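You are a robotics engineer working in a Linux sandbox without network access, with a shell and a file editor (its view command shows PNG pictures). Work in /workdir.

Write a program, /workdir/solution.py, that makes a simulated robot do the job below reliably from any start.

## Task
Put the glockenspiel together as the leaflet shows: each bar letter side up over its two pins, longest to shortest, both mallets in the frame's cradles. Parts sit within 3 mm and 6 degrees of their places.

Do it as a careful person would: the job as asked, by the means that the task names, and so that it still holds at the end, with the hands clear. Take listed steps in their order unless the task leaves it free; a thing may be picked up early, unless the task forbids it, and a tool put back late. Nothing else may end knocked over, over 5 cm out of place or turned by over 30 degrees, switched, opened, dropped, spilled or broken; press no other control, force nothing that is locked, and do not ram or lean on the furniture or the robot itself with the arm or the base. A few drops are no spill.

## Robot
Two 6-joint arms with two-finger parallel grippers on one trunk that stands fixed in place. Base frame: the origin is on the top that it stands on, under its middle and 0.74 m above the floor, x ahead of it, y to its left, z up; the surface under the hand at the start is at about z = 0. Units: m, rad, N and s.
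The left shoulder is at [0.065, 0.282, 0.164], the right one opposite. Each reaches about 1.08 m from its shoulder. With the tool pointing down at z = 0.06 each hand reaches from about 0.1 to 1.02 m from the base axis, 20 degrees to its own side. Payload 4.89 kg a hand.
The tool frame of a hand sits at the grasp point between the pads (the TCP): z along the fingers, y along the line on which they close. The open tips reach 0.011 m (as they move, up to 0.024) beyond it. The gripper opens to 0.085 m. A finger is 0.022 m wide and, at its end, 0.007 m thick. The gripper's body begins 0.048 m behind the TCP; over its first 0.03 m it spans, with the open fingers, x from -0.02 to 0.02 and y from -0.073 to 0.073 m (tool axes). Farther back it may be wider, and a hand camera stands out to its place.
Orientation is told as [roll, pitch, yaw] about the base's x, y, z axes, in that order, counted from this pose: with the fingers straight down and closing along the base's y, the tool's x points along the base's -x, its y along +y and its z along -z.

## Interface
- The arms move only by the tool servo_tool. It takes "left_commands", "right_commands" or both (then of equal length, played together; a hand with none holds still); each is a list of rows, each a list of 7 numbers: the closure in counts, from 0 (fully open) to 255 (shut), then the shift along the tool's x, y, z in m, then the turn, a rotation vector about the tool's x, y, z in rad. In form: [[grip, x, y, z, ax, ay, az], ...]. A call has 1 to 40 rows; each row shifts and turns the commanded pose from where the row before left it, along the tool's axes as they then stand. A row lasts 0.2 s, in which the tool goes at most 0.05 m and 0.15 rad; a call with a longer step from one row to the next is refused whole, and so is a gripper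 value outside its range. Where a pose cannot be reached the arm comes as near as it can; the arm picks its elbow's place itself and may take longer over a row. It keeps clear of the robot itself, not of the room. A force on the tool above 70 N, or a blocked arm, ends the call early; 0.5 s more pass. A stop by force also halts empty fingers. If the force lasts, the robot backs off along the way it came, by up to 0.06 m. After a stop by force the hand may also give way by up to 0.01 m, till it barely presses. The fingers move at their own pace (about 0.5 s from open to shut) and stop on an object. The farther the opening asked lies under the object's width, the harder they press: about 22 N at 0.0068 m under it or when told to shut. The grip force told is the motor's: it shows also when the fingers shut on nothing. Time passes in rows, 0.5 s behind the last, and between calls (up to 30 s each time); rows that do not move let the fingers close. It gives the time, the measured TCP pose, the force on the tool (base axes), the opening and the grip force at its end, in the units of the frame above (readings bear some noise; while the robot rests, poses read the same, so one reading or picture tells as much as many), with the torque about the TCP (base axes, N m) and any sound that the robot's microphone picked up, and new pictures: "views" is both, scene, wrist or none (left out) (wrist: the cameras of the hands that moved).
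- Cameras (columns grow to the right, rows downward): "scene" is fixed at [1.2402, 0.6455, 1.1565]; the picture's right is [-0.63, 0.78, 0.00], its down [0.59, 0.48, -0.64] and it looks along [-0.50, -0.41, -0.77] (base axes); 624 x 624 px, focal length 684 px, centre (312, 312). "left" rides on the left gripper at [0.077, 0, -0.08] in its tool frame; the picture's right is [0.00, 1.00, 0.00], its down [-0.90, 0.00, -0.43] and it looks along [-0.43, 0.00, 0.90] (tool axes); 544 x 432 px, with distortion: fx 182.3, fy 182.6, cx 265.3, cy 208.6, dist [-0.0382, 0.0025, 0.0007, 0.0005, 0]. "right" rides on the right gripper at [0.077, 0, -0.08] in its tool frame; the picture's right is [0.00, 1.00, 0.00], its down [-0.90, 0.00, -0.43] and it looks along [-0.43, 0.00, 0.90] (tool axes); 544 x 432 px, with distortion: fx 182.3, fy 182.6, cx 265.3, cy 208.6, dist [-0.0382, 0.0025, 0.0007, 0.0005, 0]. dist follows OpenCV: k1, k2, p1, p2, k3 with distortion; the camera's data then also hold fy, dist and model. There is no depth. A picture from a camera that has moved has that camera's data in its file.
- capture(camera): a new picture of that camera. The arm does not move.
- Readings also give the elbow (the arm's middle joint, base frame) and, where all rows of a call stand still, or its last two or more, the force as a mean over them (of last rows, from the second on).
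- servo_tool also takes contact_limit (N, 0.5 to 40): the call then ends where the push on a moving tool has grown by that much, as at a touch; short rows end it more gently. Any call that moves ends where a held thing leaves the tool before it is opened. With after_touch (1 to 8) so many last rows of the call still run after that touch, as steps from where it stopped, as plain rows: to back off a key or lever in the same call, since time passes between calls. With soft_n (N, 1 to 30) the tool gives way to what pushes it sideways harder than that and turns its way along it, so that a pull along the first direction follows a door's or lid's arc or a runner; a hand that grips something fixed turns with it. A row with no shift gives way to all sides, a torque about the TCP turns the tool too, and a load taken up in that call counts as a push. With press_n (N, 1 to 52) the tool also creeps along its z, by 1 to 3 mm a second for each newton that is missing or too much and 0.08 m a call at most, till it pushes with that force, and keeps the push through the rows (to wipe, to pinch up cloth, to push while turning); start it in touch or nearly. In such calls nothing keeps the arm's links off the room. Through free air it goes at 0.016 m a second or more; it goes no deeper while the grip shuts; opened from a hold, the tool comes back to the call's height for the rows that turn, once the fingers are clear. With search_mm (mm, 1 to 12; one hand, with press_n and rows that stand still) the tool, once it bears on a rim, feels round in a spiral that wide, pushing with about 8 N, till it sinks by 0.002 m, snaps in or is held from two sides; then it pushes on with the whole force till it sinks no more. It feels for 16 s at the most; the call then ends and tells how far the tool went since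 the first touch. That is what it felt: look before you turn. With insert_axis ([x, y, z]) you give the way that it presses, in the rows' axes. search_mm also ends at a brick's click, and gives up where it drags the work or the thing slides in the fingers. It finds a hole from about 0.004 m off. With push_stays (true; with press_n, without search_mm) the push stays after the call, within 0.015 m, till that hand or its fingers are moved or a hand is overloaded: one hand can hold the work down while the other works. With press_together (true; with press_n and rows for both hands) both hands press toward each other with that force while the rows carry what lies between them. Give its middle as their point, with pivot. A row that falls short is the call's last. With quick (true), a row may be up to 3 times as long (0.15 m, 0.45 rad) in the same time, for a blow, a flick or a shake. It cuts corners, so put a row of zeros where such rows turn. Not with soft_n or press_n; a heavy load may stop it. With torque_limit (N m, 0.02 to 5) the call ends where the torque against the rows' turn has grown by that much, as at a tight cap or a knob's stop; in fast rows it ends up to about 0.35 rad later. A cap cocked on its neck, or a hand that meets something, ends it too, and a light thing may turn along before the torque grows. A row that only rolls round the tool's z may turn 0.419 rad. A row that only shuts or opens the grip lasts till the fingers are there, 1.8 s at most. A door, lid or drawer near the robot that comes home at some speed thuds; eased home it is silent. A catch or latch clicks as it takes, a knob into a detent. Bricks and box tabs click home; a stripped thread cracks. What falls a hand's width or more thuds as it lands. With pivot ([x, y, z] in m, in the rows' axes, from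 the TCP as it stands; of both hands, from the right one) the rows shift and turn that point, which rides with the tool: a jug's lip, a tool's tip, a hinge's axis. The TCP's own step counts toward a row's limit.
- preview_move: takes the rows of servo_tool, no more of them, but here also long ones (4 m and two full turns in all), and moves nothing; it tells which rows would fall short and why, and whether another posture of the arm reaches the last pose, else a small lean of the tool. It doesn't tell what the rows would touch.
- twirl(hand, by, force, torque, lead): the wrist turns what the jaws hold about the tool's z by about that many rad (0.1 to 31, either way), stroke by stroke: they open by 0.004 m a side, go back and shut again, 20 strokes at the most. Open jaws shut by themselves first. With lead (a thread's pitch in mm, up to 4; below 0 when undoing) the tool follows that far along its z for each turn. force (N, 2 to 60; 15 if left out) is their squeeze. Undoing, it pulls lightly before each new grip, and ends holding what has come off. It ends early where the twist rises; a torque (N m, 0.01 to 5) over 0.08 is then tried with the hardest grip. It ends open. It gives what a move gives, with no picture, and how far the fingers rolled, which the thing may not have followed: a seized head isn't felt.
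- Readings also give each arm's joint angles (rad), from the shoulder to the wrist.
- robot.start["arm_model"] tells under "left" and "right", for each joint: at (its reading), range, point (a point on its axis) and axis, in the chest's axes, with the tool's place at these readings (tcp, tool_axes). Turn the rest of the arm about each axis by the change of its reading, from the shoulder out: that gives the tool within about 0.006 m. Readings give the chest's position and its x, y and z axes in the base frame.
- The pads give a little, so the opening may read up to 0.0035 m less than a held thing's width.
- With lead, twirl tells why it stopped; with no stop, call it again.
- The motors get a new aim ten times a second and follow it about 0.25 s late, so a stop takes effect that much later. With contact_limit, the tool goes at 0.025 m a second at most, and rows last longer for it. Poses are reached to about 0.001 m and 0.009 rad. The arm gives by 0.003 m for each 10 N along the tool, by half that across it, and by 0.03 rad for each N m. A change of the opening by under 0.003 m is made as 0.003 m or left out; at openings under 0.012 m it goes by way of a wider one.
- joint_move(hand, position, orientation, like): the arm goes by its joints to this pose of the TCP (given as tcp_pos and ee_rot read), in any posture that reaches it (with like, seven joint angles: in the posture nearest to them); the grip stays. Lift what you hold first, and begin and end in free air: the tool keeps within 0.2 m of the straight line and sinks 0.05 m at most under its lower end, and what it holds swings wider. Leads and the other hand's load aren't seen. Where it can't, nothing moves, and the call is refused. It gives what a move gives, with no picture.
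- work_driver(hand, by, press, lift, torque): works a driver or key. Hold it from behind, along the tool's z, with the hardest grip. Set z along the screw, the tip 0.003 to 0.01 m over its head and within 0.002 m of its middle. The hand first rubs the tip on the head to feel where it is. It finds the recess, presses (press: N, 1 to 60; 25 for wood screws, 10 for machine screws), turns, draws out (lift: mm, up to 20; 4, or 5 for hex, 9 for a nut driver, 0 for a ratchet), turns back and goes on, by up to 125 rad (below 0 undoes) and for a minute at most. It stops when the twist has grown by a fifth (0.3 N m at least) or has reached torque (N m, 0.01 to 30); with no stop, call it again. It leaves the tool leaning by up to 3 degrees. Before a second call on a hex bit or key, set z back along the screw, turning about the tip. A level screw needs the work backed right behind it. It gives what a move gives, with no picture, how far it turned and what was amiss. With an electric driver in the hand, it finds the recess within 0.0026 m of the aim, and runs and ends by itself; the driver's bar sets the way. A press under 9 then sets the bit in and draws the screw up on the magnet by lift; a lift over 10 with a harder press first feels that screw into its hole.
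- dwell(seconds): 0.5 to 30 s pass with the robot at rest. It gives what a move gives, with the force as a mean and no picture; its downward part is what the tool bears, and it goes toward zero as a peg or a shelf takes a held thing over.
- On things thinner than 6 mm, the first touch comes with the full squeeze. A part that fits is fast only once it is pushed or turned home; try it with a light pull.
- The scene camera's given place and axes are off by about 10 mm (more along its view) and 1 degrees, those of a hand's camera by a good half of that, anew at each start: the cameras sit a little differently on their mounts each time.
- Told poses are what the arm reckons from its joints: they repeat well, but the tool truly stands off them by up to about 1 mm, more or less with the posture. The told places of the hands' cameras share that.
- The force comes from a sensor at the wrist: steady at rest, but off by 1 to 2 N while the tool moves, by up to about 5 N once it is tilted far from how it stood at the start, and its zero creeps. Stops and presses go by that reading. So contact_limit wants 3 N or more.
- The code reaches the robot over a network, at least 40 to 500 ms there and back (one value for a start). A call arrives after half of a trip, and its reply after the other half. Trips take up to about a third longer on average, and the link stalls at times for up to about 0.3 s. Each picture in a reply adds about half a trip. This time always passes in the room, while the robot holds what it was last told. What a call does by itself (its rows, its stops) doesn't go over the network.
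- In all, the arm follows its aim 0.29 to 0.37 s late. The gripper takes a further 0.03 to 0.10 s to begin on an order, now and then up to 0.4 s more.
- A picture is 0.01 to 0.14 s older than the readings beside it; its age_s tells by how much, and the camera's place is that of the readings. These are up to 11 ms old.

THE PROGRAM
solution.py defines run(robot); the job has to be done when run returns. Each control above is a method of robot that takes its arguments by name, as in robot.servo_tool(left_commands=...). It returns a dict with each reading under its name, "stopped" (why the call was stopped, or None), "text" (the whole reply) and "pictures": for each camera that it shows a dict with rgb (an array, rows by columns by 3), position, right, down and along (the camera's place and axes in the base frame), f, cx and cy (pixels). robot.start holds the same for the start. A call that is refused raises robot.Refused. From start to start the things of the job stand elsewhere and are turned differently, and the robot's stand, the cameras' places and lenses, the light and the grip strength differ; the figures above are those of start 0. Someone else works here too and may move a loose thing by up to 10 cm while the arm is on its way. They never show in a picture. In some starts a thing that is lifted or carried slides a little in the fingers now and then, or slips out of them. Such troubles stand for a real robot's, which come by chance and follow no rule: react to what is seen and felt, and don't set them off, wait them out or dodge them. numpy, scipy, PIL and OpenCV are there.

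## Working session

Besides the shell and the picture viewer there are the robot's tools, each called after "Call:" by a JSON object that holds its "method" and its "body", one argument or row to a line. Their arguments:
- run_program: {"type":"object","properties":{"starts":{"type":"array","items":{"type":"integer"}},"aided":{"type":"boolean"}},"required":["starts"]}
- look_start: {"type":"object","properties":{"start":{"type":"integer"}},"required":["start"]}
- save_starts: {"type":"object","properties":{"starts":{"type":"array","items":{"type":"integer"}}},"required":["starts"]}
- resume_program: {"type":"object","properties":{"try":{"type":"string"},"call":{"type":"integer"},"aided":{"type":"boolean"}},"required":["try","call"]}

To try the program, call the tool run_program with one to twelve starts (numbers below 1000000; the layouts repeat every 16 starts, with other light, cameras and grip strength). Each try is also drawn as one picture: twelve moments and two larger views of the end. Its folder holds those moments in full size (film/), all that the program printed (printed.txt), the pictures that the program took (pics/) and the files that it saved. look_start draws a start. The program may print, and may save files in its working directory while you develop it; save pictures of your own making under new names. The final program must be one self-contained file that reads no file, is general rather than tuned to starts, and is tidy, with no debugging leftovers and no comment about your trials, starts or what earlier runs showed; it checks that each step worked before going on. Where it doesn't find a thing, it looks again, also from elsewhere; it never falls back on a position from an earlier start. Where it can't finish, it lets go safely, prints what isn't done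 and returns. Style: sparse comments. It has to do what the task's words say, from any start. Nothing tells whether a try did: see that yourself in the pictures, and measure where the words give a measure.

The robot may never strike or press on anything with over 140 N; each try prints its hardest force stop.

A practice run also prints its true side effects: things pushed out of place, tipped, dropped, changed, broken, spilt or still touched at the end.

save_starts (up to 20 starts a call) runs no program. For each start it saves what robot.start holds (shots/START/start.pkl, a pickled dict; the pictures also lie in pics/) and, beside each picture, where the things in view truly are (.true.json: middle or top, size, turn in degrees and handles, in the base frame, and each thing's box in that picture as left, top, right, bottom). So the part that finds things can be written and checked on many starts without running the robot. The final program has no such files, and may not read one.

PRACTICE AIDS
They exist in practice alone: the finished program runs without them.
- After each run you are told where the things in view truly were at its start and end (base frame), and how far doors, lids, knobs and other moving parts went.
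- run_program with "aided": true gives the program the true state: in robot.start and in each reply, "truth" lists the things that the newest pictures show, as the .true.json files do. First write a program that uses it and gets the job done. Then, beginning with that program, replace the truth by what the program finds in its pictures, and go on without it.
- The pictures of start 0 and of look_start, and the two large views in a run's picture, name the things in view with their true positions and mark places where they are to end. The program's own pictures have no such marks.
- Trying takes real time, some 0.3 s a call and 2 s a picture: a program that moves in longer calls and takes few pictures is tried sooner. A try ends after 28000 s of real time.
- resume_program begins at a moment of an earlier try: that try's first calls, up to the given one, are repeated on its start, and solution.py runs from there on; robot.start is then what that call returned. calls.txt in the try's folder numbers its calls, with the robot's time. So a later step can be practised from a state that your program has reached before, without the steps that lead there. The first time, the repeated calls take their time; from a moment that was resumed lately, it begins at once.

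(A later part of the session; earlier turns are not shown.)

```bash
cd /workdir && sed -n 1,420p solution.py
```

```text
"""Assembles the glockenspiel: 13 bars over their pins, then both mallets into the cradles."""
from collections import namedtuple
from itertools import combinations, product

import cv2
import numpy as np
from scipy.optimize import least_squares
from scipy.spatial.transform import Rotation

# Sizes in m. The frame's x runs from the bars to the cradles, its y from long bars to short ones.
BAR_LENGTHS = 0.1733 * 2 ** (-np.array([0, 2, 4, 5, 7, 9, 11, 12, 14, 16, 17, 19, 21]) / 24)
BAR_WIDTH, BAR_HEIGHT, BAR_PITCH = 0.022, 0.006, 0.030
HOLE_AT, HOLE_RADIUS = 0.276, 0.0032
FELT_TOP, PIN_TOP, PIN_RADIUS = 0.0445, 0.061, 0.002
BOARD_BAR_Z = 0.023
CRADLE_X, CRADLE_Y, CRADLE_FLOOR, CRADLE_TOP = (0.0909, 0.1219), 0.060, 0.029, 0.040
MALLET_HALF, HEAD_AT, HEAD_RADIUS, SHAFT_RADIUS = 0.115, 0.104, 0.0108, 0.0032

# Hue in degrees where each paint begins, is full, stays full and ends; in the order of the notes.
PAINTS = {
    'red': (-30, -15, 9, 17), 'orange': (9, 17, 24, 41), 'yellow': (32, 40, 58, 75),
    'green': (65, 85, 142, 162), 'teal': (125, 162, 192, 208), 'blue': (198, 212, 240, 262),
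    'purple': (240, 258, 305, 340),
}
LETTERS = ('.###. ####. ##### ##### .###. ..#.. ####.',
           '#...# #...# #.... #.... #.... .#.#. #...#',
           '#.... #...# ####. ####. #.### .#.#. ####.',
           '#...# #...# #.... #.... #...# ##### #...#',
           '.###. ####. ##### #.... .###. #...# ####.')

Box = namedtuple('Box', 'pose half')
Marks = namedtuple('Marks', 'points tangents normals inner group')
Edges = namedtuple('Edges', 'view points pixels normals group found')
Fit = namedtuple('Fit', 'pose support')
SPOKES = np.array([(np.cos(a), np.sin(a), 0) for a in np.arange(16) * np.pi / 8])


# ---------------------------------------------------------------- geometry

def pose_of(position=(0, 0, 0), axes=np.eye(3)):
    pose = np.eye(4)
    pose[:3, :3], pose[:3, 3] = axes, position
    return pose


def motion(x=0.0, y=0.0, z=0.0, rx=0.0, ry=0.0, rz=0.0):
    return pose_of((x, y, z), Rotation.from_rotvec([rx, ry, rz]).as_matrix())


def motion_between(a, b):
    step = inverse(a) @ b
    return np.r_[step[:3, 3], Rotation.from_matrix(step[:3, :3]).as_rotvec()]


def inverse(pose):
    return pose_of(-pose[:3, :3].T @ pose[:3, 3], pose[:3, :3].T)


def carry(pose, points):
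    return np.asarray(points, float) @ pose[:3, :3].T + pose[:3, 3]


def apart(a, b):
    return np.linalg.norm(a[:3, 3] - b[:3, 3])


def heading(pose):
    return np.arctan2(pose[1, 0], pose[0, 0])


def levelled(pose):
    return motion(*pose[:3, 3], rz=heading(pose))


def raised(pose, height):
    return motion(z=max(height - pose[2, 3], 0)) @ pose


def turned(pose, rotation):
    """The pose turned on the spot by a rotation vector in base axes."""
    return pose_of(pose[:3, 3], Rotation.from_rotvec(rotation).as_matrix() @ pose[:3, :3])


def unit(vectors):
    return vectors / np.maximum(np.linalg.norm(vectors, axis=-1, keepdims=True), 1e-12)


def span(x, y, z):
    limits = np.array([x, y, z], float)
    return Box(pose_of(limits.mean(1)), np.abs(limits[:, 1] - limits[:, 0]) / 2)


def placed(pose, boxes):
    return [Box(pose @ box.pose, box.half) for box in boxes]


def overlap(a, b):
    if apart(a.pose, b.pose) > np.linalg.norm(a.half) + np.linalg.norm(b.half):
        return False
    first, second = a.pose[:3, :3].T, b.pose[:3, :3].T
    axes = np.vstack([first, second, np.cross(first[:, None], second).reshape(-1, 3)])
    reach = np.abs(axes @ first.T) @ a.half + np.abs(axes @ second.T) @ b.half
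    return (np.abs(axes @ (a.pose - b.pose)[:3, 3]) <= reach + 1e-9).all()


def collide(boxes, others):
    return any(overlap(a, b) for a, b in product(boxes, others))


def blocked(boxes, eye, points, through=False):
    """Which sight lines from the eye meet a box before their point (or anywhere, with through)."""
    hit = np.zeros(points.shape[:-1], bool)
    for box in boxes:
        origin = carry(inverse(box.pose), eye)
        ray = (points - eye) @ box.pose[:3, :3] + 1e-12
        a, b = (-box.half - origin) / ray, (box.half - origin) / ray
        enter, leave = np.minimum(a, b).max(-1), np.maximum(a, b).min(-1)
        hit |= (enter < leave) & (leave > 0) & (through | (enter < 0.995))
    return hit


def marks_of(points, tangents, normals, depth, group):
    """Outline points; the thing's own colour is taken depth behind each."""
    points = np.array(points, float).reshape(-1, 3)
    tangents, normals = (np.broadcast_to(v, points.shape).astype(float) for v in (tangents, normals))
    return Marks(points, tangents, normals, points - depth * normals, np.full(len(points), group))


def silhouette(box, eye, spacing, group):
    origin, axes = carry(inverse(box.pose), eye), box.pose[:3, :3]
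    parts = []
    for k in np.flatnonzero(box.half > 0.004):
        i, j, room = (k + 1) % 3, (k + 2) % 3, box.half[k] - 0.002
        for si, sj in product((1, -1), repeat=2):
            if (origin[i] * si > box.half[i]) != (origin[j] * sj > box.half[j]):
                edge = np.zeros((int(2 * room / spacing) + 2, 3))
                edge[:, i], edge[:, j] = si * box.half[i], sj * box.half[j]
                edge[:, k] = np.linspace(-room, room, len(edge))
                normals = unit(np.cross(np.eye(3)[k], edge - origin))
                normals *= np.sign((normals * edge).sum(1))[:, None]
                parts.append(marks_of(carry(box.pose, edge), axes[:, k], normals @ axes.T, 0.002, group))
    return parts


def joined(parts):
    return Marks(*(np.concatenate(column) for column in zip(*parts)))


def chosen(marks, keep):
    return Marks(*(column[keep] for column in marks))


def tip_reach(opening):
    """How far the fingertips lie beyond the TCP; the fingers swing on an arc."""
    return np.sqrt(0.0567 ** 2 - (opening / 2 - 0.0055) ** 2) - 0.0320


def lowest_tip(tool, opening):
    return carry(tool, list(product((-0.011, 0.011), (-opening / 2, opening / 2), [tip_reach(opening)])))[:, 2].min()


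def gripper_boxes(opening):
    tip, inside = tip_reach(opening), opening / 2
    boxes = [span((-0.038, 0.038), (-0.04, 0.04), (-0.15, -0.075)),
             span((-0.02, 0.02), (-0.073, 0.073), (-0.078, -0.048))]
    for side in (-1, 1):
        boxes += [span((-0.011, 0.011), (side * inside, side * (inside + 0.008)), (tip - 0.018, tip)),
                  span((-0.012, 0.012), (side * inside, side * (inside + 0.014)), (tip - 0.04, tip - 0.018)),
                  span((-0.02, 0.02), (side * inside, side * (inside + 0.035)), (-0.048, tip - 0.04))]
    return boxes


# ---------------------------------------------------------------- pictures

class View:
    """One picture of a hand camera, with the tool's pose and the fingers that hide parts of it."""

    def __init__(self, picture, tool, mount, opening):
        self.rgb = cv2.GaussianBlur(picture['rgb'].astype(np.float32), (0, 0), 0.5)
        self.hsv = cv2.cvtColor(cv2.GaussianBlur(self.rgb, (0, 0), 0.8) / 255, cv2.COLOR_RGB2HSV)
        self.focal = np.array([picture['f'], picture.get('fy', picture['f'])])
        self.centre = np.array([picture['cx'], picture['cy']])
        self.lens = np.array(picture.get('dist', np.zeros(5)), float)
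        self.tool, self.paints = tool, {}
        self.hand = placed(tool, gripper_boxes(opening))
        self.remount(mount)

    def remount(self, mount):
        self.camera = self.tool @ mount
        self.eye = self.camera[:3, 3]
        self.spots = None

    def project(self, points):
        q = (points - self.eye) @ self.camera[:3, :3]
        depth = np.maximum(q[..., 2], 0.3 * np.hypot(q[..., 0], q[..., 1]) + 1e-6)
        x, y = q[..., 0] / depth, q[..., 1] / depth
        k1, k2, p1, p2, k3 = self.lens
        r2 = x * x + y * y
        gain = 1 + r2 * (k1 + r2 * (k2 + r2 * k3))
        return np.stack([x * gain + 2 * p1 * x * y + p2 * (r2 + 2 * x * x),
                         y * gain + p1 * (r2 + 2 * y * y) + 2 * p2 * x * y], -1) * self.focal + self.centre

    def shows(self, points, hiding=()):
        pixels = self.project(points)
        inside = ((pixels > 3) & (pixels < np.array(self.rgb.shape[1::-1]) - 4)).all(-1)
        return inside & ~blocked(self.hand + list(hiding), self.eye, points)

    def at(self, image, points):
        return sample(image, self.project(points))

    def flat(self, image, centre, radius, cell=0.002):
        """The image laid onto the level plane through centre: its grid of points and their values, 0 out of sight."""
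        grid = lattice(centre, radius, cell, [0])[:, :, 0]
        shown = self.shows(grid[::4, ::4]).astype(np.uint8)
        return grid, self.at(image, grid) * cv2.resize(shown, grid.shape[:2], interpolation=cv2.INTER_NEAREST)

    def paint(self, name):
        """How much each pixel looks like that paint, from 0 to 1."""
        limits = np.array(PAINTS[name], float)
        hue = (self.hsv[..., 0] - limits.mean() + 180) % 360 - 180 + limits.mean()
        return (np.interp(hue, limits, [0, 1, 1, 0]) * np.interp(self.hsv[..., 1], [0.08, 0.3], [0, 1])
                * np.interp(self.hsv[..., 2], [0.08, 0.18], [0, 1])).astype(np.float32)

    def rich_paint(self, name):
        """The same, but stricter with the warm paints, which wood resembles."""
        if name not in self.paints:
            limits = (0.3, 0.7) if PAINTS[name][0] < 60 else (0.1, 0.4)
            self.paints[name] = self.paint(name) * np.interp(self.hsv[..., 1], limits, [0, 1]).astype(np.float32)
        return self.paints[name]

    def darkness(self):
        value = self.hsv[..., 2]
        relative = value / (cv2.GaussianBlur(value, (0, 0), 10) + 0.01)
        return np.interp(relative, [0.5, 0.95], [1, 0]).astype(np.float32)

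    def dark_spots(self):
        """Where rays to hole-sized dark spots meet the bars' usual height, and how dark each is."""
        if self.spots is None:
            radius = min(1.5 * self.eye[2], 0.45)
            grid, value = self.flat(np.log(self.rgb.max(-1) + 10), np.r_[self.eye[:2], 0.026], radius, 0.001)
            smooth = cv2.GaussianBlur(value, (0, 0), 1.2)
            ring = np.min([np.roll(smooth, step, (0, 1)) for step in
                           ((7, 0), (-7, 0), (0, 7), (0, -7), (5, 5), (5, -5), (-5, 5), (-5, -5))], 0)
            depth = (ring - cv2.GaussianBlur(value, (0, 0), 1.8)) * (value > 0)
            peaks = (depth >= cv2.dilate(depth, np.ones((9, 9), np.uint8))) & (depth > 0.06)
            best = np.argsort(-depth[peaks])[:150]
            self.spots = grid[peaks][best], depth[peaks][best]
        return self.spots


def lattice(centre, radius, cell, heights):
    steps = np.arange(-radius, radius + cell / 2, cell)
    return np.stack(np.meshgrid(steps, steps, heights, indexing='ij'), -1) + centre


def sample(image, pixels):
    flat = pixels.reshape(-1, 2).astype(np.float32)
    rows = np.resize(flat, (len(flat) // 1024 + 1, 1024, 2))
    values = cv2.remap(image, rows, None, cv2.INTER_LINEAR, borderMode=cv2.BORDER_REPLICATE)
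    return values.reshape(-1, *image.shape[2:])[:len(flat)].reshape(pixels.shape[:-1] + image.shape[2:])


def match_stencil(grid, plane, stencil, size, turns, count):
    """The best level poses of a stencil(x, y) of weights on a square of values, their middles size off its rim."""
    cell, middle = grid[1, 0, 0] - grid[0, 0, 0], grid.mean((0, 1))
    steps = np.arange(-round(size / cell), round(size / cell) + 1) * cell
    x, y = np.meshgrid(steps, steps, indexing='ij')
    best, best_turn = np.full(plane.shape, -np.inf, np.float32), np.zeros(plane.shape)
    for turn in turns:
        weights = stencil(x * np.cos(turn) + y * np.sin(turn), y * np.cos(turn) - x * np.sin(turn))
        up, down = np.maximum(weights, 0), np.maximum(-weights, 0)
        kernel = (up / up.sum() - down / down.sum()).astype(np.float32)
        score = cv2.filter2D(plane, -1, kernel, borderType=cv2.BORDER_CONSTANT)
        best_turn[score > best] = turn
        best = np.maximum(best, score)
    best[np.linalg.norm(grid - middle, axis=-1) > middle[0] - grid[0, 0, 0] - size] = 0
    found = []
    while len(found) < count and best.max() > 0.1:
        peak = np.unravel_index(best.argmax(), best.shape)
        found.append(motion(*grid[peak], rz=best_turn[peak]))
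        best[np.linalg.norm(grid - grid[peak], axis=-1) < 0.02] = 0
    return found


# ---------------------------------------------------------------- fitting outlines to edges

def find_edges(view, thing, pose, reach, hiding=()):
    """For each visible mark of the thing, the picture's edge across it within reach pixels."""
    marks = thing.marks(carry(inverse(pose), view.eye))
    points, normals = carry(pose, marks.points), marks.normals @ pose[:3, :3].T
    keep = view.shows(points, hiding) & view.shows(points + 0.002 * normals, hiding)
    marks, points, normals = chosen(marks, keep), points[keep], normals[keep]
    pixels = view.project(points)
    along = view.project(points + 1e-4 * marks.tangents @ pose[:3, :3].T) - pixels
    across = unit(along[:, ::-1] * [-1, 1])
    across *= np.sign((across * (view.project(points + 1e-4 * normals) - pixels)).sum(1))[:, None]
    offsets = np.arange(-reach - 1, reach + 1.01, 0.25)
    strips = sample(view.rgb, pixels[:, None] + across[:, None] * offsets[:, None])
    level = thing.unlike(strips, view.at(view.rgb, carry(pose, marks.inner))[:, None])
    slope = level[:, 4:] - level[:, :-4]
    before, middle, after = slope[:, :-2], slope[:, 1:-1], slope[:, 2:]
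    offsets = offsets[3:-3]
    merit = (middle * (middle >= before) * (middle >= after) * (middle > thing.faintest)
             * np.exp(-0.5 * (offsets / reach) ** 2) / (1 + 8 * level[:, 1:-5]))
    pick = np.arange(len(points)), merit.argmax(1)
    bend = np.minimum(before[pick] - 2 * middle[pick] + after[pick], -1e-9)
    offset = offsets[pick[1]] + np.clip(0.125 * (before[pick] - after[pick]) / bend, -0.2, 0.2)
    return Edges(view, marks.points, pixels + across * offset[:, None], across, marks.group, merit[pick] > 0)


def misfit(edges, pose):
    gap = edges.view.project(carry(pose, edges.points)) - edges.pixels
    return (gap * edges.normals).sum(1) * edges.found


def fit_outline(views, thing, guess, slack, reaches=(4, 3, 2, 1.5, 1.5), hiding=()):
    """Moves the guess onto the pictures' edges; slack is its uncertainty along and about its own axes."""
    def errors(step):
        return np.concatenate([misfit(e, guess @ motion(*step)) for e in edges])

    slack, change = np.array(slack, float), np.zeros(6)
    for reach in reaches:
        edges = [find_edges(view, thing, guess @ motion(*change), reach, hiding) for view in views]
        for _ in range(3):
            error = errors(change)
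            slopes = np.column_stack([(errors(change + 1e-6 * axis) - error) / 1e-6 for axis in np.eye(6)])
            weighted = slopes.T / (1 + (error / (0.3 * reach)) ** 2)
            change -= np.linalg.solve(weighted @ slopes + np.diag(slack ** -2.0),
                                      weighted @ error + change / slack ** 2)
    pose = guess @ motion(*change)
    return Fit(pose, [support_of(e, pose, thing.groups) for e in edges])


def support_of(edges, pose, groups):
    """For each group of marks, how many lie on an edge and how many are in sight."""
    good = (np.abs(misfit(edges, pose)) < 0.8) & edges.found
    return {name: (int(good[edges.group == name].sum()), int((edges.group == name).sum())) for name in groups}


def share(support, *groups):
    good, seen = np.sum([support[name] for name in groups], 0)
    return good / max(seen, 1)


def tint(colours):
    """The typical hue and saturation of the half that has the least glare."""
    vivid = colours[np.argsort(colours.min(1) / (colours.max(1) + 1))[:len(colours) // 2]]
    return cv2.cvtColor(np.median(vivid, 0)[None, None] / 255, cv2.COLOR_RGB2HSV)[0, 0, :2]


def unlike_colour(strips, inner):
    """Distance from the thing's own colour, in which mere shading counts less."""
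    shade = ((strips - inner) * unit(inner)).sum(-1)
    distance = np.sqrt(np.maximum(((strips - inner) ** 2).sum(-1) - 0.5 * shade ** 2, 0))
    return distance / (np.linalg.norm(inner, axis=-1) + 20)


# ---------------------------------------------------------------- the things

class Frame:
    groups = ('felt', 'pin', 'cradle')
    faintest = 0.025

    def __init__(self):
        self.pose = None
        self.pins = np.array([[side * HOLE_AT * length, BAR_PITCH * (k - 6), 0]
                              for k, length in enumerate(BAR_LENGTHS) for side in (-1, 1)])
        self.felts = [Box(motion(side * 0.0359, 0, FELT_TOP - 0.001, rz=side * 0.059), np.array([0.005, 0.2003, 0.001]))
                      for side in (-1, 1)]
        self.cradles = []
        for x, y in product(CRADLE_X, (-CRADLE_Y, CRADLE_Y)):
            self.cradles += placed(motion(x, y), [
                span((-0.009, 0.009), (-0.005, 0.005), (0.0095, CRADLE_FLOOR)),
                span((-0.009, -0.0045), (-0.005, 0.005), (CRADLE_FLOOR, CRADLE_TOP)),
                span((0.0045, 0.009), (-0.005, 0.005), (CRADLE_FLOOR, CRADLE_TOP))])
        self.wood = [Box(felt.pose @ motion(z=-FELT_TOP / 2), np.array([0.006, 0.2, FELT_TOP / 2 - 0.001]))
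                     for felt in self.felts]
        self.wood += [span((-0.059, 0.133), (-0.212, -0.2), (0, 0.04)), span((-0.036, 0.133), (0.2, 0.212), (0, 0.04)),
                      span((0.08, 0.133), (-0.2, 0.2), (0, 0.0095))]
        self.boxes = self.felts + self.cradles + self.wood + [
            Box(motion(x, y, PIN_TOP - 0.01), np.array([PIN_RADIUS, PIN_RADIUS, 0.01])) for x, y, _ in self.pins]

    @staticmethod
    def stencil(x, y):
        off = np.abs(np.abs(x) - 0.0359 + 0.059 * y)
        felts = (np.abs(y) < 0.2) * ((off < 0.005) - 1.0 * (off > 0.008) * (off < 0.016))
        return felts - 4.0 * (np.abs(np.abs(y) - 0.208) < 0.005) * (off < 0.005)

    def marks(self, eye):
        marks = joined([part for box in self.felts for part in silhouette(box, eye, 0.004, 'felt')]
                       + [part for box in self.cradles for part in silhouette(box, eye, 0.003, 'cradle')])
        unseen = blocked(self.wood, eye, marks.points)
        for gap in (0.0003, 0.002):
            unseen |= blocked(self.felts + self.cradles, eye, marks.points + gap * marks.normals, through=True)
        parts = [chosen(marks, ~unseen)]
        pins = self.pins[np.linalg.norm((self.pins - eye)[:, :2], axis=1) > 0.03]
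        sideways = unit(np.cross([0, 0, 1], pins - eye))
        for height, normals in product((0.049, 0.0525, 0.0545, 0.0565), (sideways, -sideways)):
            parts.append(marks_of(pins + [0, 0, height] + PIN_RADIUS * normals, (0, 0, 1), normals, PIN_RADIUS, 'pin'))
        return joined(parts)

    @staticmethod
    def unlike(strips, inner):
        light = strips.mean(-1) / 255
        return light - light.min(1, keepdims=True)


class Part:
    """Seat is its place in the frame, pose where it was measured, lead where to look, source where it first lay."""
    faintest = 0.015
    unlike = staticmethod(unlike_colour)
    pose = lead = source = None
    tries = setbacks = 0

    def guises(self):
        return [self]

    def core(self, pose):
        """Its boxes at that pose, less a margin for what it only touches."""
        return [Box(pose @ box.pose, box.half - 0.0025) for box in self.boxes]
```

```bash
cd /workdir && sed -n 420,860p solution.py
```

```text
        return [Box(pose @ box.pose, box.half - 0.0025) for box in self.boxes]


class Bar(Part):
    """Its x runs along it toward the top of its letter, its z out of the lettered face."""
    groups = ('side', 'end', 'hole', 'other hole')
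    depths = (0.013, 0.009, 0.005, 0.0035)
    entered, tip_floor = 0.0148, FELT_TOP + BAR_HEIGHT + 0.0005
    convincing, leeway = 0.85, (0.003, 0.003, 0.005)
    held_slack = (0.005, 0.002, 0.002, 0.005, 0.1, 0.02)

    def __init__(self, slot):
        self.paint = list(PAINTS)[slot % 7]
        self.name = f"{'long' if slot < 7 else 'short'} {self.paint} bar"
        self.half = np.array([BAR_LENGTHS[slot], BAR_WIDTH, BAR_HEIGHT]) / 2
        self.far_shifts = np.array([0.6, -0.6, 0.8, -0.8, 1, -1]) * (self.half[0] - 0.009)
        self.hole = HOLE_AT * BAR_LENGTHS[slot]
        self.holes = self.bearings = np.array([(side * self.hole, 0, self.half[2]) for side in (-1, 1)])
        self.boxes = [Box(np.eye(4), self.half)]
        self.seat = motion(0, BAR_PITCH * (slot - 6), FELT_TOP + self.half[2], rz=np.pi)
        self.ink = np.pad([[cell == '#' for cell in row.split()[slot % 7]] for row in LETTERS], 1).astype(float)
        self.ink *= -1 if self.paint in ('orange', 'yellow') else 1

    def guises(self):
        return [self, TumbledBar(self)]

    @staticmethod
    def handle(pose):
        """The middle of the face that lies uppermost, and the bar's width across it."""
        quarter = max(range(4), key=lambda k: (pose @ motion(rx=k * np.pi / 2))[2, 2])
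        width, height = (BAR_HEIGHT, BAR_WIDTH) if quarter % 2 else (BAR_WIDTH, BAR_HEIGHT)
        return pose @ motion(rx=quarter * np.pi / 2) @ motion(z=height / 2), width

    def marks(self, eye):
        length, width, top = self.half * (1, 1, np.sign(eye[2]))
        along = np.arange(0.010, length - 0.002, 0.004)
        parts = []
        for side, name in ((1, 'hole'), (-1, 'other hole')):
            parts += [
                marks_of([(x, side * width, top) for x in (*along, *-along)], (1, 0, 0), (0, side, 0), 0.0035, 'side'),
                marks_of([(side * length, y, top) for y in np.linspace(-0.008, 0.008, 7)], (0, 1, 0), (side, 0, 0),
                         0.0035, 'end'),
                marks_of([side * self.hole, 0, top] + HOLE_RADIUS * SPOKES, np.cross(SPOKES, (0, 0, 1)), -SPOKES,
                         0.0035, name)]
        return joined(parts)

    def colours(self, view, pose):
        """Colours at spots spread over the face that the view shows."""
        top = self.half[2] * np.sign(carry(inverse(pose), view.eye)[2])
        spots = carry(pose, list(product(np.linspace(-0.9, 0.9, 14) * self.half[0], (-0.007, 0.007), [top])))
        return view.at(view.rgb, spots[view.shows(spots)])

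    def painted(self, colours):
        """1 for its paint, a little less for a hue that glare or a colour cast could make of it, else 0."""
        if len(colours) < 8:
            return 0.0
        hue, saturation = tint(colours)
        limits = PAINTS[self.paint]
        return (saturation > 0.1) * np.interp((hue - limits[0]) % 360 + limits[0], limits, [0.88, 1, 1, 0.88], right=0)

    def credit(self, view, pose, support):
        """How well a fit bears this bar out, from 0 to 1."""
        if support['side'][1] < 16:
            return 0.0
        holes = sorted(min(support[name][0] / 12, 1) for name in ('hole', 'other hole'))
        shape = (share(support, 'side') + min(support['end'][0] / 12, 1) + 1.3 * holes[0] + 0.7 * holes[1]) / 4
        return shape * self.painted(self.colours(view, pose))

    def guesses(self, view, pitch=0.0):
        """Poses that pairs of dark spots with this paint between them suggest, the likeliest first."""
        spots, depth = view.dark_spots()
        rays = (spots - view.eye) / (view.eye[2] - spots[:, 2:])
        i, j = np.triu_indices(len(spots), 1)
        rise, run = 2 * self.hole * np.sin(pitch), 2 * self.hole * np.cos(pitch)
        spread, skew = (rays[i] - rays[j])[:, :2], rise * rays[j, :2]
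        square, mixed = (spread ** 2).sum(1), (spread * skew).sum(1)
        drop = (mixed + np.sqrt(np.abs(mixed ** 2 - square * ((skew ** 2).sum(1) - run ** 2)))) / square
        first, second = view.eye + rays[i] * drop[:, None], view.eye + rays[j] * (drop + rise)[:, None]
        found = []
        for n in np.flatnonzero(np.abs((first + second)[:, 2] / 2 - 0.03) < 0.05):
            pose = motion(*(first[n] + second[n]) / 2, rz=np.arctan2(*(first[n] - second[n])[1::-1]))
            pose = pose @ motion(ry=-pitch) @ motion(z=-self.half[2])
            colours = self.colours(view, pose)
            if self.painted(colours):
                mottle = np.linalg.norm(colours - np.median(colours, 0), axis=1).mean() / (colours.mean() + 10)
                found.append((min(depth[i[n]], depth[j[n]], 0.5) / (mottle + 0.1), pose))
        return [pose for _, pose in sorted(found, key=lambda entry: -entry[0])]

    def stencil(self, x, y):
        x, y = np.abs(x) - self.half[0], np.abs(y)
        return (x < 0) * (1.0 * (y < 0.005) - (y > 0.014) * (y < 0.02)) - 3.0 * (x > 0.003) * (x < 0.012) * (y < 0.008)

    def streaks(self, views, hiding):
        """Rough poses from bar-long streaks of space that have its paint in all views that show them."""
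        cell, heights = 0.003, np.arange(0.002, 0.08, 0.003)
        grid = lattice(np.r_[views[0].tool[:2, 3], 0], self.half[0] + 0.18, cell, heights)
        paints = np.array([view.at(view.rich_paint(self.paint), grid) for view in views])
        likely = (paints > 0.1).sum(0) > 1
        shown = np.array([view.shows(grid[likely], hiding) for view in views])
        hull = np.zeros(likely.shape, np.float32)
        hull[likely] = np.where(shown, paints[:, likely], 1).min(0) * (shown.sum(0) > 1)
        along, found = np.linspace(-0.8, 0.8, 20) * self.half[0], []
        for pose in match_stencil(grid[:, :, 0] * (1, 1, 0), hull.max(2), self.stencil, self.half[0] + 0.015,
                                  np.radians(np.arange(0, 180, 2)), 4):
            i, j, _ = np.round((carry(pose, np.outer(along, (1, 0, 0))) - grid[0, 0, 0]) / cell).astype(int).T
            weights = hull[i, j] ** 3 + 1e-9
            slope, z = np.polyfit(along, weights @ heights / weights.sum(1), 1, w=weights.max(1) ** 0.5)
            found += [pose @ motion(z=z - sink, ry=-np.arctan(slope)) for sink in (0, 0.006)]
        return found

    def starts(self, views, hiding):
        """Guesses for a bar that may lie any way."""
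        pitches = np.arange(-3, 4) * 0.16
        paired = [guess for view, pitch in product(views, pitches) for guess in self.guesses(view, pitch)[:2]]
        return [guess @ motion(rx=roll) for guess in paired + self.streaks(views, hiding) for roll in (0, -0.5, 0.5)]

    def lettering(self, view, pose):
        """How well the view shows the letter where this pose has it, from -1 to 1."""
        steps = np.arange(3, -4, -1)
        cells = carry(pose, list(product(steps * 0.0028 - 0.0003, steps * 0.0025, [self.half[2]])))
        shown = view.shows(cells)
        if shown.sum() < 30 or unit(carry(inverse(pose), view.eye))[2] < 0.25:
            return 0.0
        light, ink = np.log(view.at(view.rgb, cells[shown]).mean(1) + 10), self.ink.ravel()[shown]
        return np.mean((light - light.mean()) * (ink - ink.mean())) / np.hypot(light.std(), 0.03) / ink.std()

    def oriented(self, views, pose):
        """Of the four poses with the same outline, the one that agrees with the letter or the blank face seen."""
        twins = [pose @ motion(rx=roll) @ motion(rz=turn) for roll, turn in product((0, np.pi), repeat=2)]
        scores = [max(self.lettering(view, twin) for view in views) for twin in twins]
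        if max(scores) > 0.45:
            return twins[np.argmax(scores)]
        return min(twins, key=lambda twin: max(unit(carry(inverse(twin), view.eye))[2] for view in views))

    def choose(self, views, rated, seat):
        return self.oriented(views, rated[0][1])


class TumbledBar(Part):
    """A bar told by its silhouette and its paint, for when it lies so steeply that its holes hardly show."""
    groups = ('side',)

    def __init__(self, bar):
        self.bar = bar

    def marks(self, eye):
        return joined(silhouette(self.bar.boxes[0], eye, 0.004, 'side'))

    def credit(self, view, pose, support):
        spine = carry(pose, np.outer(np.linspace(-0.95, 0.95, 30), (self.bar.half[0], 0, 0)))
        spine = spine[view.shows(spine)]
        if len(spine) < 24 or abs(pose[2, 2]) > 0.95:
            return 0.0
        return share(support, 'side') * min(np.median(view.at(view.rich_paint(self.bar.paint), spine)) / 0.6, 1)

    def starts(self, views, hiding):
        return [pose @ motion(x, rx=roll) for pose in self.bar.streaks(views, hiding)
                for x, roll in product((0, -0.009, 0.009), (0.8, 1.57, 2.4))]


class Mallet(Part):
    """Its x runs along the shaft toward the head."""
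    groups, paint = ('head', 'shaft'), 'red'
    depths, far_shifts = (0.017, 0.011, 0.0055), (0.036, -0.036, -0.05)
    convincing, entered, tip_floor = 0.75, 0.006, 0.012
    held_slack = (0.005, 0.002, 0.002, 0.005, 0.1, 0.0002)
    bearings, leeway = np.array([[HEAD_AT, 0, 0]]), (0.0022, 0.0035, 0.0042)
    boxes = [span((-MALLET_HALF, HEAD_AT), *[(-SHAFT_RADIUS, SHAFT_RADIUS)] * 2),
             Box(motion(HEAD_AT), np.full(3, HEAD_RADIUS))]

    def __init__(self, cradle):
        self.name = f"{('inner', 'outer')[cradle]} mallet"
        self.seat = motion(CRADLE_X[cradle], 0, CRADLE_FLOOR + SHAFT_RADIUS, rz=(cradle - 0.5) * np.pi)

    @staticmethod
    def handle(pose):
        """The top of the shaft where the mallet balances, and its width."""
        return pose @ motion(0.025, 0, SHAFT_RADIUS), 2 * SHAFT_RADIUS

    @staticmethod
    def stencil(x, y):
        off = np.hypot(x, y)
        return (off < 0.009) - 1.5 * (off > 0.016) * (off < 0.022)

    @staticmethod
    def marks(eye):
        sight = np.array([HEAD_AT, 0, 0]) - eye
        lean, sight = min(HEAD_RADIUS / np.linalg.norm(sight), 0.9), unit(sight)
        sideways = unit(np.cross(sight, (1, 0, 0)))
        spokes = SPOKES @ np.array([sideways, np.cross(sight, sideways), sight])
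        spokes = spokes[(spokes[:, 0] > 0) | (np.abs(spokes @ sideways) > 0.5)]
        normals = spokes * np.sqrt(1 - lean ** 2) - sight * lean
        parts = [marks_of([HEAD_AT, 0, 0] + HEAD_RADIUS * normals, np.cross(spokes, sight), normals, 0.003, 'head')]
        axis = np.arange(-0.11, 0.082, 0.005)[:, None] * [1, 0, 0]
        return joined(parts + [marks_of(axis + SHAFT_RADIUS * normal, (1, 0, 0), normal, 0.002, 'shaft')
                               for normal in (sideways, -sideways)])

    def credit(self, view, pose, support):
        inner = carry(pose, [HEAD_AT, 0, 0] + 0.006 * SPOKES)
        if support['shaft'][1] < 16 or support['head'][1] < 8 or view.at(view.paint(self.paint), inner).mean() < 0.7:
            return 0.0
        return 0.72 * share(support, 'head') + 0.28 * min(share(support, 'shaft') / 0.8, 1)

    def heads(self, view):
        seen = view.flat(view.paint(self.paint), np.r_[view.eye[:2], 0.03], min(1.5 * view.eye[2], 0.45) + 0.024)
        discs = match_stencil(*seen, self.stencil, 0.024, [0], 6)
        return [disc[:3, 3] for disc in discs]

    @staticmethod
    def from_head(views, head, pitches):
        """The pose with this head in which the views best show a pale stick running out of it."""
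        angles = list(product(np.radians(np.arange(0, 360, 0.75)), pitches))
        axes = Rotation.from_euler('ZY', angles).as_matrix()
        lines = np.array([[(x - HEAD_AT, y, 0) for x in np.arange(-0.11, 0.085, 0.005)] for y in (-0.006, 0, 0.006)])
        points = head + np.einsum('nij,abj->anbi', axes, lines)
        score = 0
        for view in views:
            left, middle, right = view.at(view.rgb, points)
            contrast = np.minimum(np.minimum(unlike_colour(left, middle), unlike_colour(right, middle)), 0.12)
            warm = (middle[..., 0] > 1.1 * middle[..., 2]) & (middle[..., 1] > 0.55 * middle[..., 0])
            mottle = np.minimum(unlike_colour(middle, np.median(middle, 1, keepdims=True)), 0.4)
            score = score + ((contrast * warm - 1.5 * mottle + 0.1) * view.shows(points[1])).mean(1)
        return pose_of(head, axes[np.argmax(score - 9 * (points[1, :, 0, 2] < -0.005))]) @ motion(-HEAD_AT)

    def guesses(self, view):
        return [self.from_head([view], head, [0]) for head in self.heads(view)]

    def starts(self, views, hiding):
        """Guesses from red discs on which two views agree."""
        rays = [(view.eye, unit(head - view.eye)) for view in views for head in self.heads(view)]
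        heads = []
        for (eye, ray), (other_eye, other_ray) in combinations(rays, 2):
            near, far = np.linalg.lstsq(np.column_stack([ray, -other_ray]), other_eye - eye, rcond=None)[0]
            head, other = eye + near * ray, other_eye + far * other_ray
            if np.linalg.norm(head - other) < 0.003 and 0 < head[2] < 0.09:
                if all(np.linalg.norm(head - known) > 0.006 for known in heads):
                    heads.append((head + other) / 2)
        return [self.from_head(views, head, np.arange(-0.3, 0.31, 0.03)) for head in heads]

    @staticmethod
    def choose(views, rated, seat):
        """Pale on pale wood, the shaft is easily mistaken: rather a level mallet, and one that points the right way."""
        _, pose = max(rated, key=lambda entry: entry[0] + 0.1 * (abs(entry[1][2, 0]) < 0.03)
                      + 0.3 * (entry[1][:3, 0] @ seat[:3, 0] > 0))
        return levelled(pose) @ motion(ry=-np.arcsin(pose[2, 0]))


# ---------------------------------------------------------------- the hands

DOWN = pose_of(axes=np.diag([-1.0, 1.0, -1.0]))
FULL_OPENING = 0.0852
WRIST_INSET = 0.134


def pointing_down(x, y, z, yaw=0.0):
    return motion(x, y, z, rz=yaw) @ DOWN


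def yaw_of(tool):
    return heading(tool @ DOWN)


def told_camera(picture):
    axes = Rotation.from_matrix(np.column_stack([picture['right'], picture['down'], picture['along']]))
    return pose_of(picture['position'], axes.as_matrix())


class Hand:
    def __init__(self, robot, side):
        self.robot, self.side, self.sign = robot, side, 1 if side == 'left' else -1
        self.base = np.array(robot.start['arm_model'][side]['point'][0][:2])
        self.read(robot.start)
        self.aim, self.grip = self.tool, 0
        self.told_mount = self.mount = inverse(self.tool) @ told_camera(robot.start['pictures'][side])

    def read(self, reply):
        axes = Rotation.from_euler('xyz', reply[f'{self.side}_ee_rot']).as_matrix()
        self.tool = pose_of(reply[f'{self.side}_tcp_pos'], axes) @ DOWN
        self.opening = reply[f'{self.side}_gripper_width']

    def play(self, steps, **options):
        rows = [[self.grip, *map(float, step)] for step in steps]
        reply = self.robot.servo_tool(**{f'{self.side}_commands': rows}, views='none', **options)
        self.read(reply)
        return reply['stopped'] is None

    def move(self, *poses, pace=0.04, **options):
        """Goes straight from pose to pose and tells whether it got there."""
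        steps = []
        for start, end in zip((self.aim, *poses), poses):
            way = motion_between(start, end)
            count = int(np.ceil(max(np.linalg.norm(way[:3]) / pace, np.linalg.norm(way[3:]) / 0.14) - 1e-3))
            stations = [start @ motion(*way * k / max(count, 1)) for k in range(count + 1)]
            steps += map(motion_between, stations, stations[1:])
        steps.append(np.zeros(6))
        free = all(self.play(steps[k:k + 40], **options) for k in range(0, len(steps), 40))
        off = motion_between(poses[-1], self.tool)
        arrived = free and np.linalg.norm(off[:3]) < 0.003 and np.linalg.norm(off[3:]) < 0.03
        self.aim = poses[-1] @ motion(*0.3 * off) if arrived else self.tool
        return arrived

    def rise(self, height, pace=0.01):
        return self.move(motion(z=height) @ self.aim, pace=pace)

    def swing(self, pose):
        """How far outward the shoulder turns when the tool points straight down at that place."""
        ahead, out = (pose[:2, 3] - self.base) * (1, self.sign)
        return np.arctan2(out, ahead) + np.arcsin(min(WRIST_INSET / np.hypot(ahead, out), 1))

    def set_opening(self, width):
        """Takes effect with the next move."""
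        self.grip = int(np.clip(round((FULL_OPENING - width) / FULL_OPENING * 255), 0, 255))

    def open_to(self, width):
        self.set_opening(width)
        self.play(np.zeros((3, 6)))

    def holds(self):
        return self.grip == 255 and self.opening > 0.003

    def look(self):
        picture = self.robot.capture(camera=self.side)['pictures'][self.side]
        axes = (told_camera(picture) @ inverse(self.told_mount))[:3, :3]
        return View(picture, pose_of(self.tool[:3, 3], axes), self.mount, self.opening)


def solve_mount(mount, sightings):
    """The camera's true place on the hand, from bars on their board that were fitted in several views."""
    bars = list(dict.fromkeys(bar for _, bar, _ in sightings))
    views = list(dict.fromkeys(view for view, _, _ in sightings))
    seen = [view.project(carry(pose, bar.holes)) for view, bar, pose in sightings]
    first = {bar: motion(*pose[:2, 3], BOARD_BAR_Z, rz=heading(pose)) for _, bar, pose in reversed(sightings)}

    def errors(x):
        for view in views:
            view.remount(mount @ motion(*x[:6]))
        poses = {bar: first[bar] @ motion(*step[:3], rz=step[3]) for bar, step in zip(bars, x[6:].reshape(-1, 4))}
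        gaps = [view.project(carry(poses[bar], bar.holes)) - pixels for (view, bar, _), pixels in zip(sightings, seen)]
        return np.r_[np.ravel(gaps), x[:6] / 0.1, x[8::4] / 0.002]

    rough = least_squares(errors, np.zeros(6 + 4 * len(bars)), loss='soft_l1', f_scale=0.5, x_scale=0.001)
    fine = least_squares(errors, rough.x, loss='cauchy', f_scale=0.3, x_scale=0.001)
    error = np.median(np.abs(errors(fine.x)[:4 * len(sightings)]))
    return mount @ motion(*fine.x[:6]), error


# ---------------------------------------------------------------- the job

CLEAR_Z, CRUISE_Z, YAW_LIMIT, MOST_TRIES = 0.09, 0.11, 2.3, 12
TABLE = span((-1, 1), (-1, 1), (-0.1, 0))
# Places to search from, as x, y outward, z and yaw of the tool.
LOOKOUTS = [(0.46, 0.30, 0.25, 0), (0.50, 0.05, 0.25, 0), (0.48, 0.35, 0.2, 1.57), (0.55, 0.15, 0.2, -1.57),
            (0.38, 0.35, 0.3, 0)]
SECOND_YAWS = (-2.2, -0.75, 0.75, 2.2)

# How far a fit may stray from its guess, along and about the thing's own axes.
FAR_SLACK = (0.01, 0.01, 0.01, 0.02, 0.03, 0.1)
NEAR_SLACK = (0.005, 0.005, 0.002, 0.02, 0.03, 0.05)
SEATED_SLACK = (0.003, 0.003, 0.001, 0.01, 0.01, 0.03)
LOOSE_SLACK = (0.01, 0.01, 0.01, 0.2, 0.1, 0.1)
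FRAME_SLACK = (0.01, 0.01, 0.002, 0.005, 0.005, 0.05)
ARM_SLACK = (0.001, 0.001, 0.001, 0.005, 0.005, 0.005)
KNOWN_FRAME_SLACK = (0.003, 0.003, 0.0004, 0.001, 0.002, 0.01)
WIDE_REACHES = (6, 4, 3, 2, 1.5, 1.5)

GRASP_SHIFTS = (0, 0.012, -0.012, 0.024, -0.024)
DRAGS = list(product((0, 0.05, -0.05, 0.09, -0.09), (0.018, -0.018, 0.009, -0.009, 0)))
Grasp = namedtuple('Grasp', 'tool way_out depth width opening clear')


class Unfinished(Exception):
    pass


class Slipped(Exception):
    pass


def turned_like(pose, other):
    """The pose, end for end if that brings it nearer to the other's heading."""
    return pose if pose[:3, 0] @ other[:3, 0] >= 0 else pose @ motion(rz=np.pi)


def squared(held):
    """A part's pose in the hand once the pads have centred it and turned it to lie along them."""
    across = held[:3, np.abs(held[1, :3]).argmax()]
    return motion(y=-held[1, 3]) @ turned(held, np.cross(across, (0, np.sign(across[1]), 0)))


def best(rated):
    return max(rated, key=lambda entry: entry[0])[1]


def rated_fits(views, part, guesses, slack, reaches=(4, 3, 2, 1.5)):
    """Fits of the guesses as (credit, pose), the best first; the credit is that of the two best views."""
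    rated = []
    for guess in guesses:
        fit = fit_outline(views, part, guess, slack, reaches)
        singles = [fit_outline([view], part, fit.pose, ARM_SLACK, (1.5,)) for view in views] if views[1:] else [fit]
        credits = [part.credit(view, pose, support) for view, (pose, [support]) in zip(views, singles)]
        rated.append((np.mean(sorted(credits)[-2:]), fit.pose))
    return sorted(rated, key=lambda entry: -entry[0])


def candidates(view, part):
    """Where one picture seems to show the part lying about level, as (credit, pose)."""
    rated = rated_fits([view], part, part.guesses(view)[:5], FAR_SLACK, (3, 2, 1.5))
    return [(credit, pose) for credit, pose in rated if credit > 0.6 and -0.012 < pose[2, 3] < 0.085]


def bars_on_boards(view, bars):
    """The bars that lie at one height; a camera that is not set yet can misjudge that height by a lot."""
    rated = [(credit, pose, bar) for bar in bars for credit, pose in candidates(view, bar)
             if credit > 0.8 and np.linalg.norm((pose[:3, 3] - view.eye)[:2]) < 0.3]
    rated.sort(key=lambda entry: -entry[0])
    found, taken = {}, []
    for _, pose, bar in rated:
        level = np.median([other[2, 3] for _, other, _ in rated[:3]])
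        footprint = placed(motion(*pose[:2, 3], rz=heading(pose)), bar.boxes)
        if bar not in found and abs(pose[2, 3] - level) < 0.009 and not collide(footprint, taken):
            found[bar] = turned_like(pose, motion(rz=-np.pi / 2))
            taken += footprint
    return found


def board_under(poses):
    """The plate and the two rails that carry a row of bars."""
    middle = motion(*np.mean([pose[:2, 3] for pose in poses], 0), rz=np.median([heading(pose) for pose in poses]))
    row = [motion_between(middle, pose)[1] for pose in poses]
    length = min(row) - 0.025, max(row) + 0.025
    rails = [span((side * 0.029, side * 0.039), length, (0, 0.02)) for side in (-1, 1)]
    return placed(middle, rails + [span((-0.092, 0.092), length, (0, 0.008))])


def tool_at(top, width, along, depth, lean, tilt=(0, 0, 0)):
    """The tool's pose with the fingertips depth under a part's top; it leans along the part and tilts in base axes."""
    tips = top @ motion(along, 0, 0.011 * abs(np.sin(lean)) - depth, ry=lean)
    return turned(tips, tilt) @ motion(z=tip_reach(width), rx=np.pi)


class Job:
```

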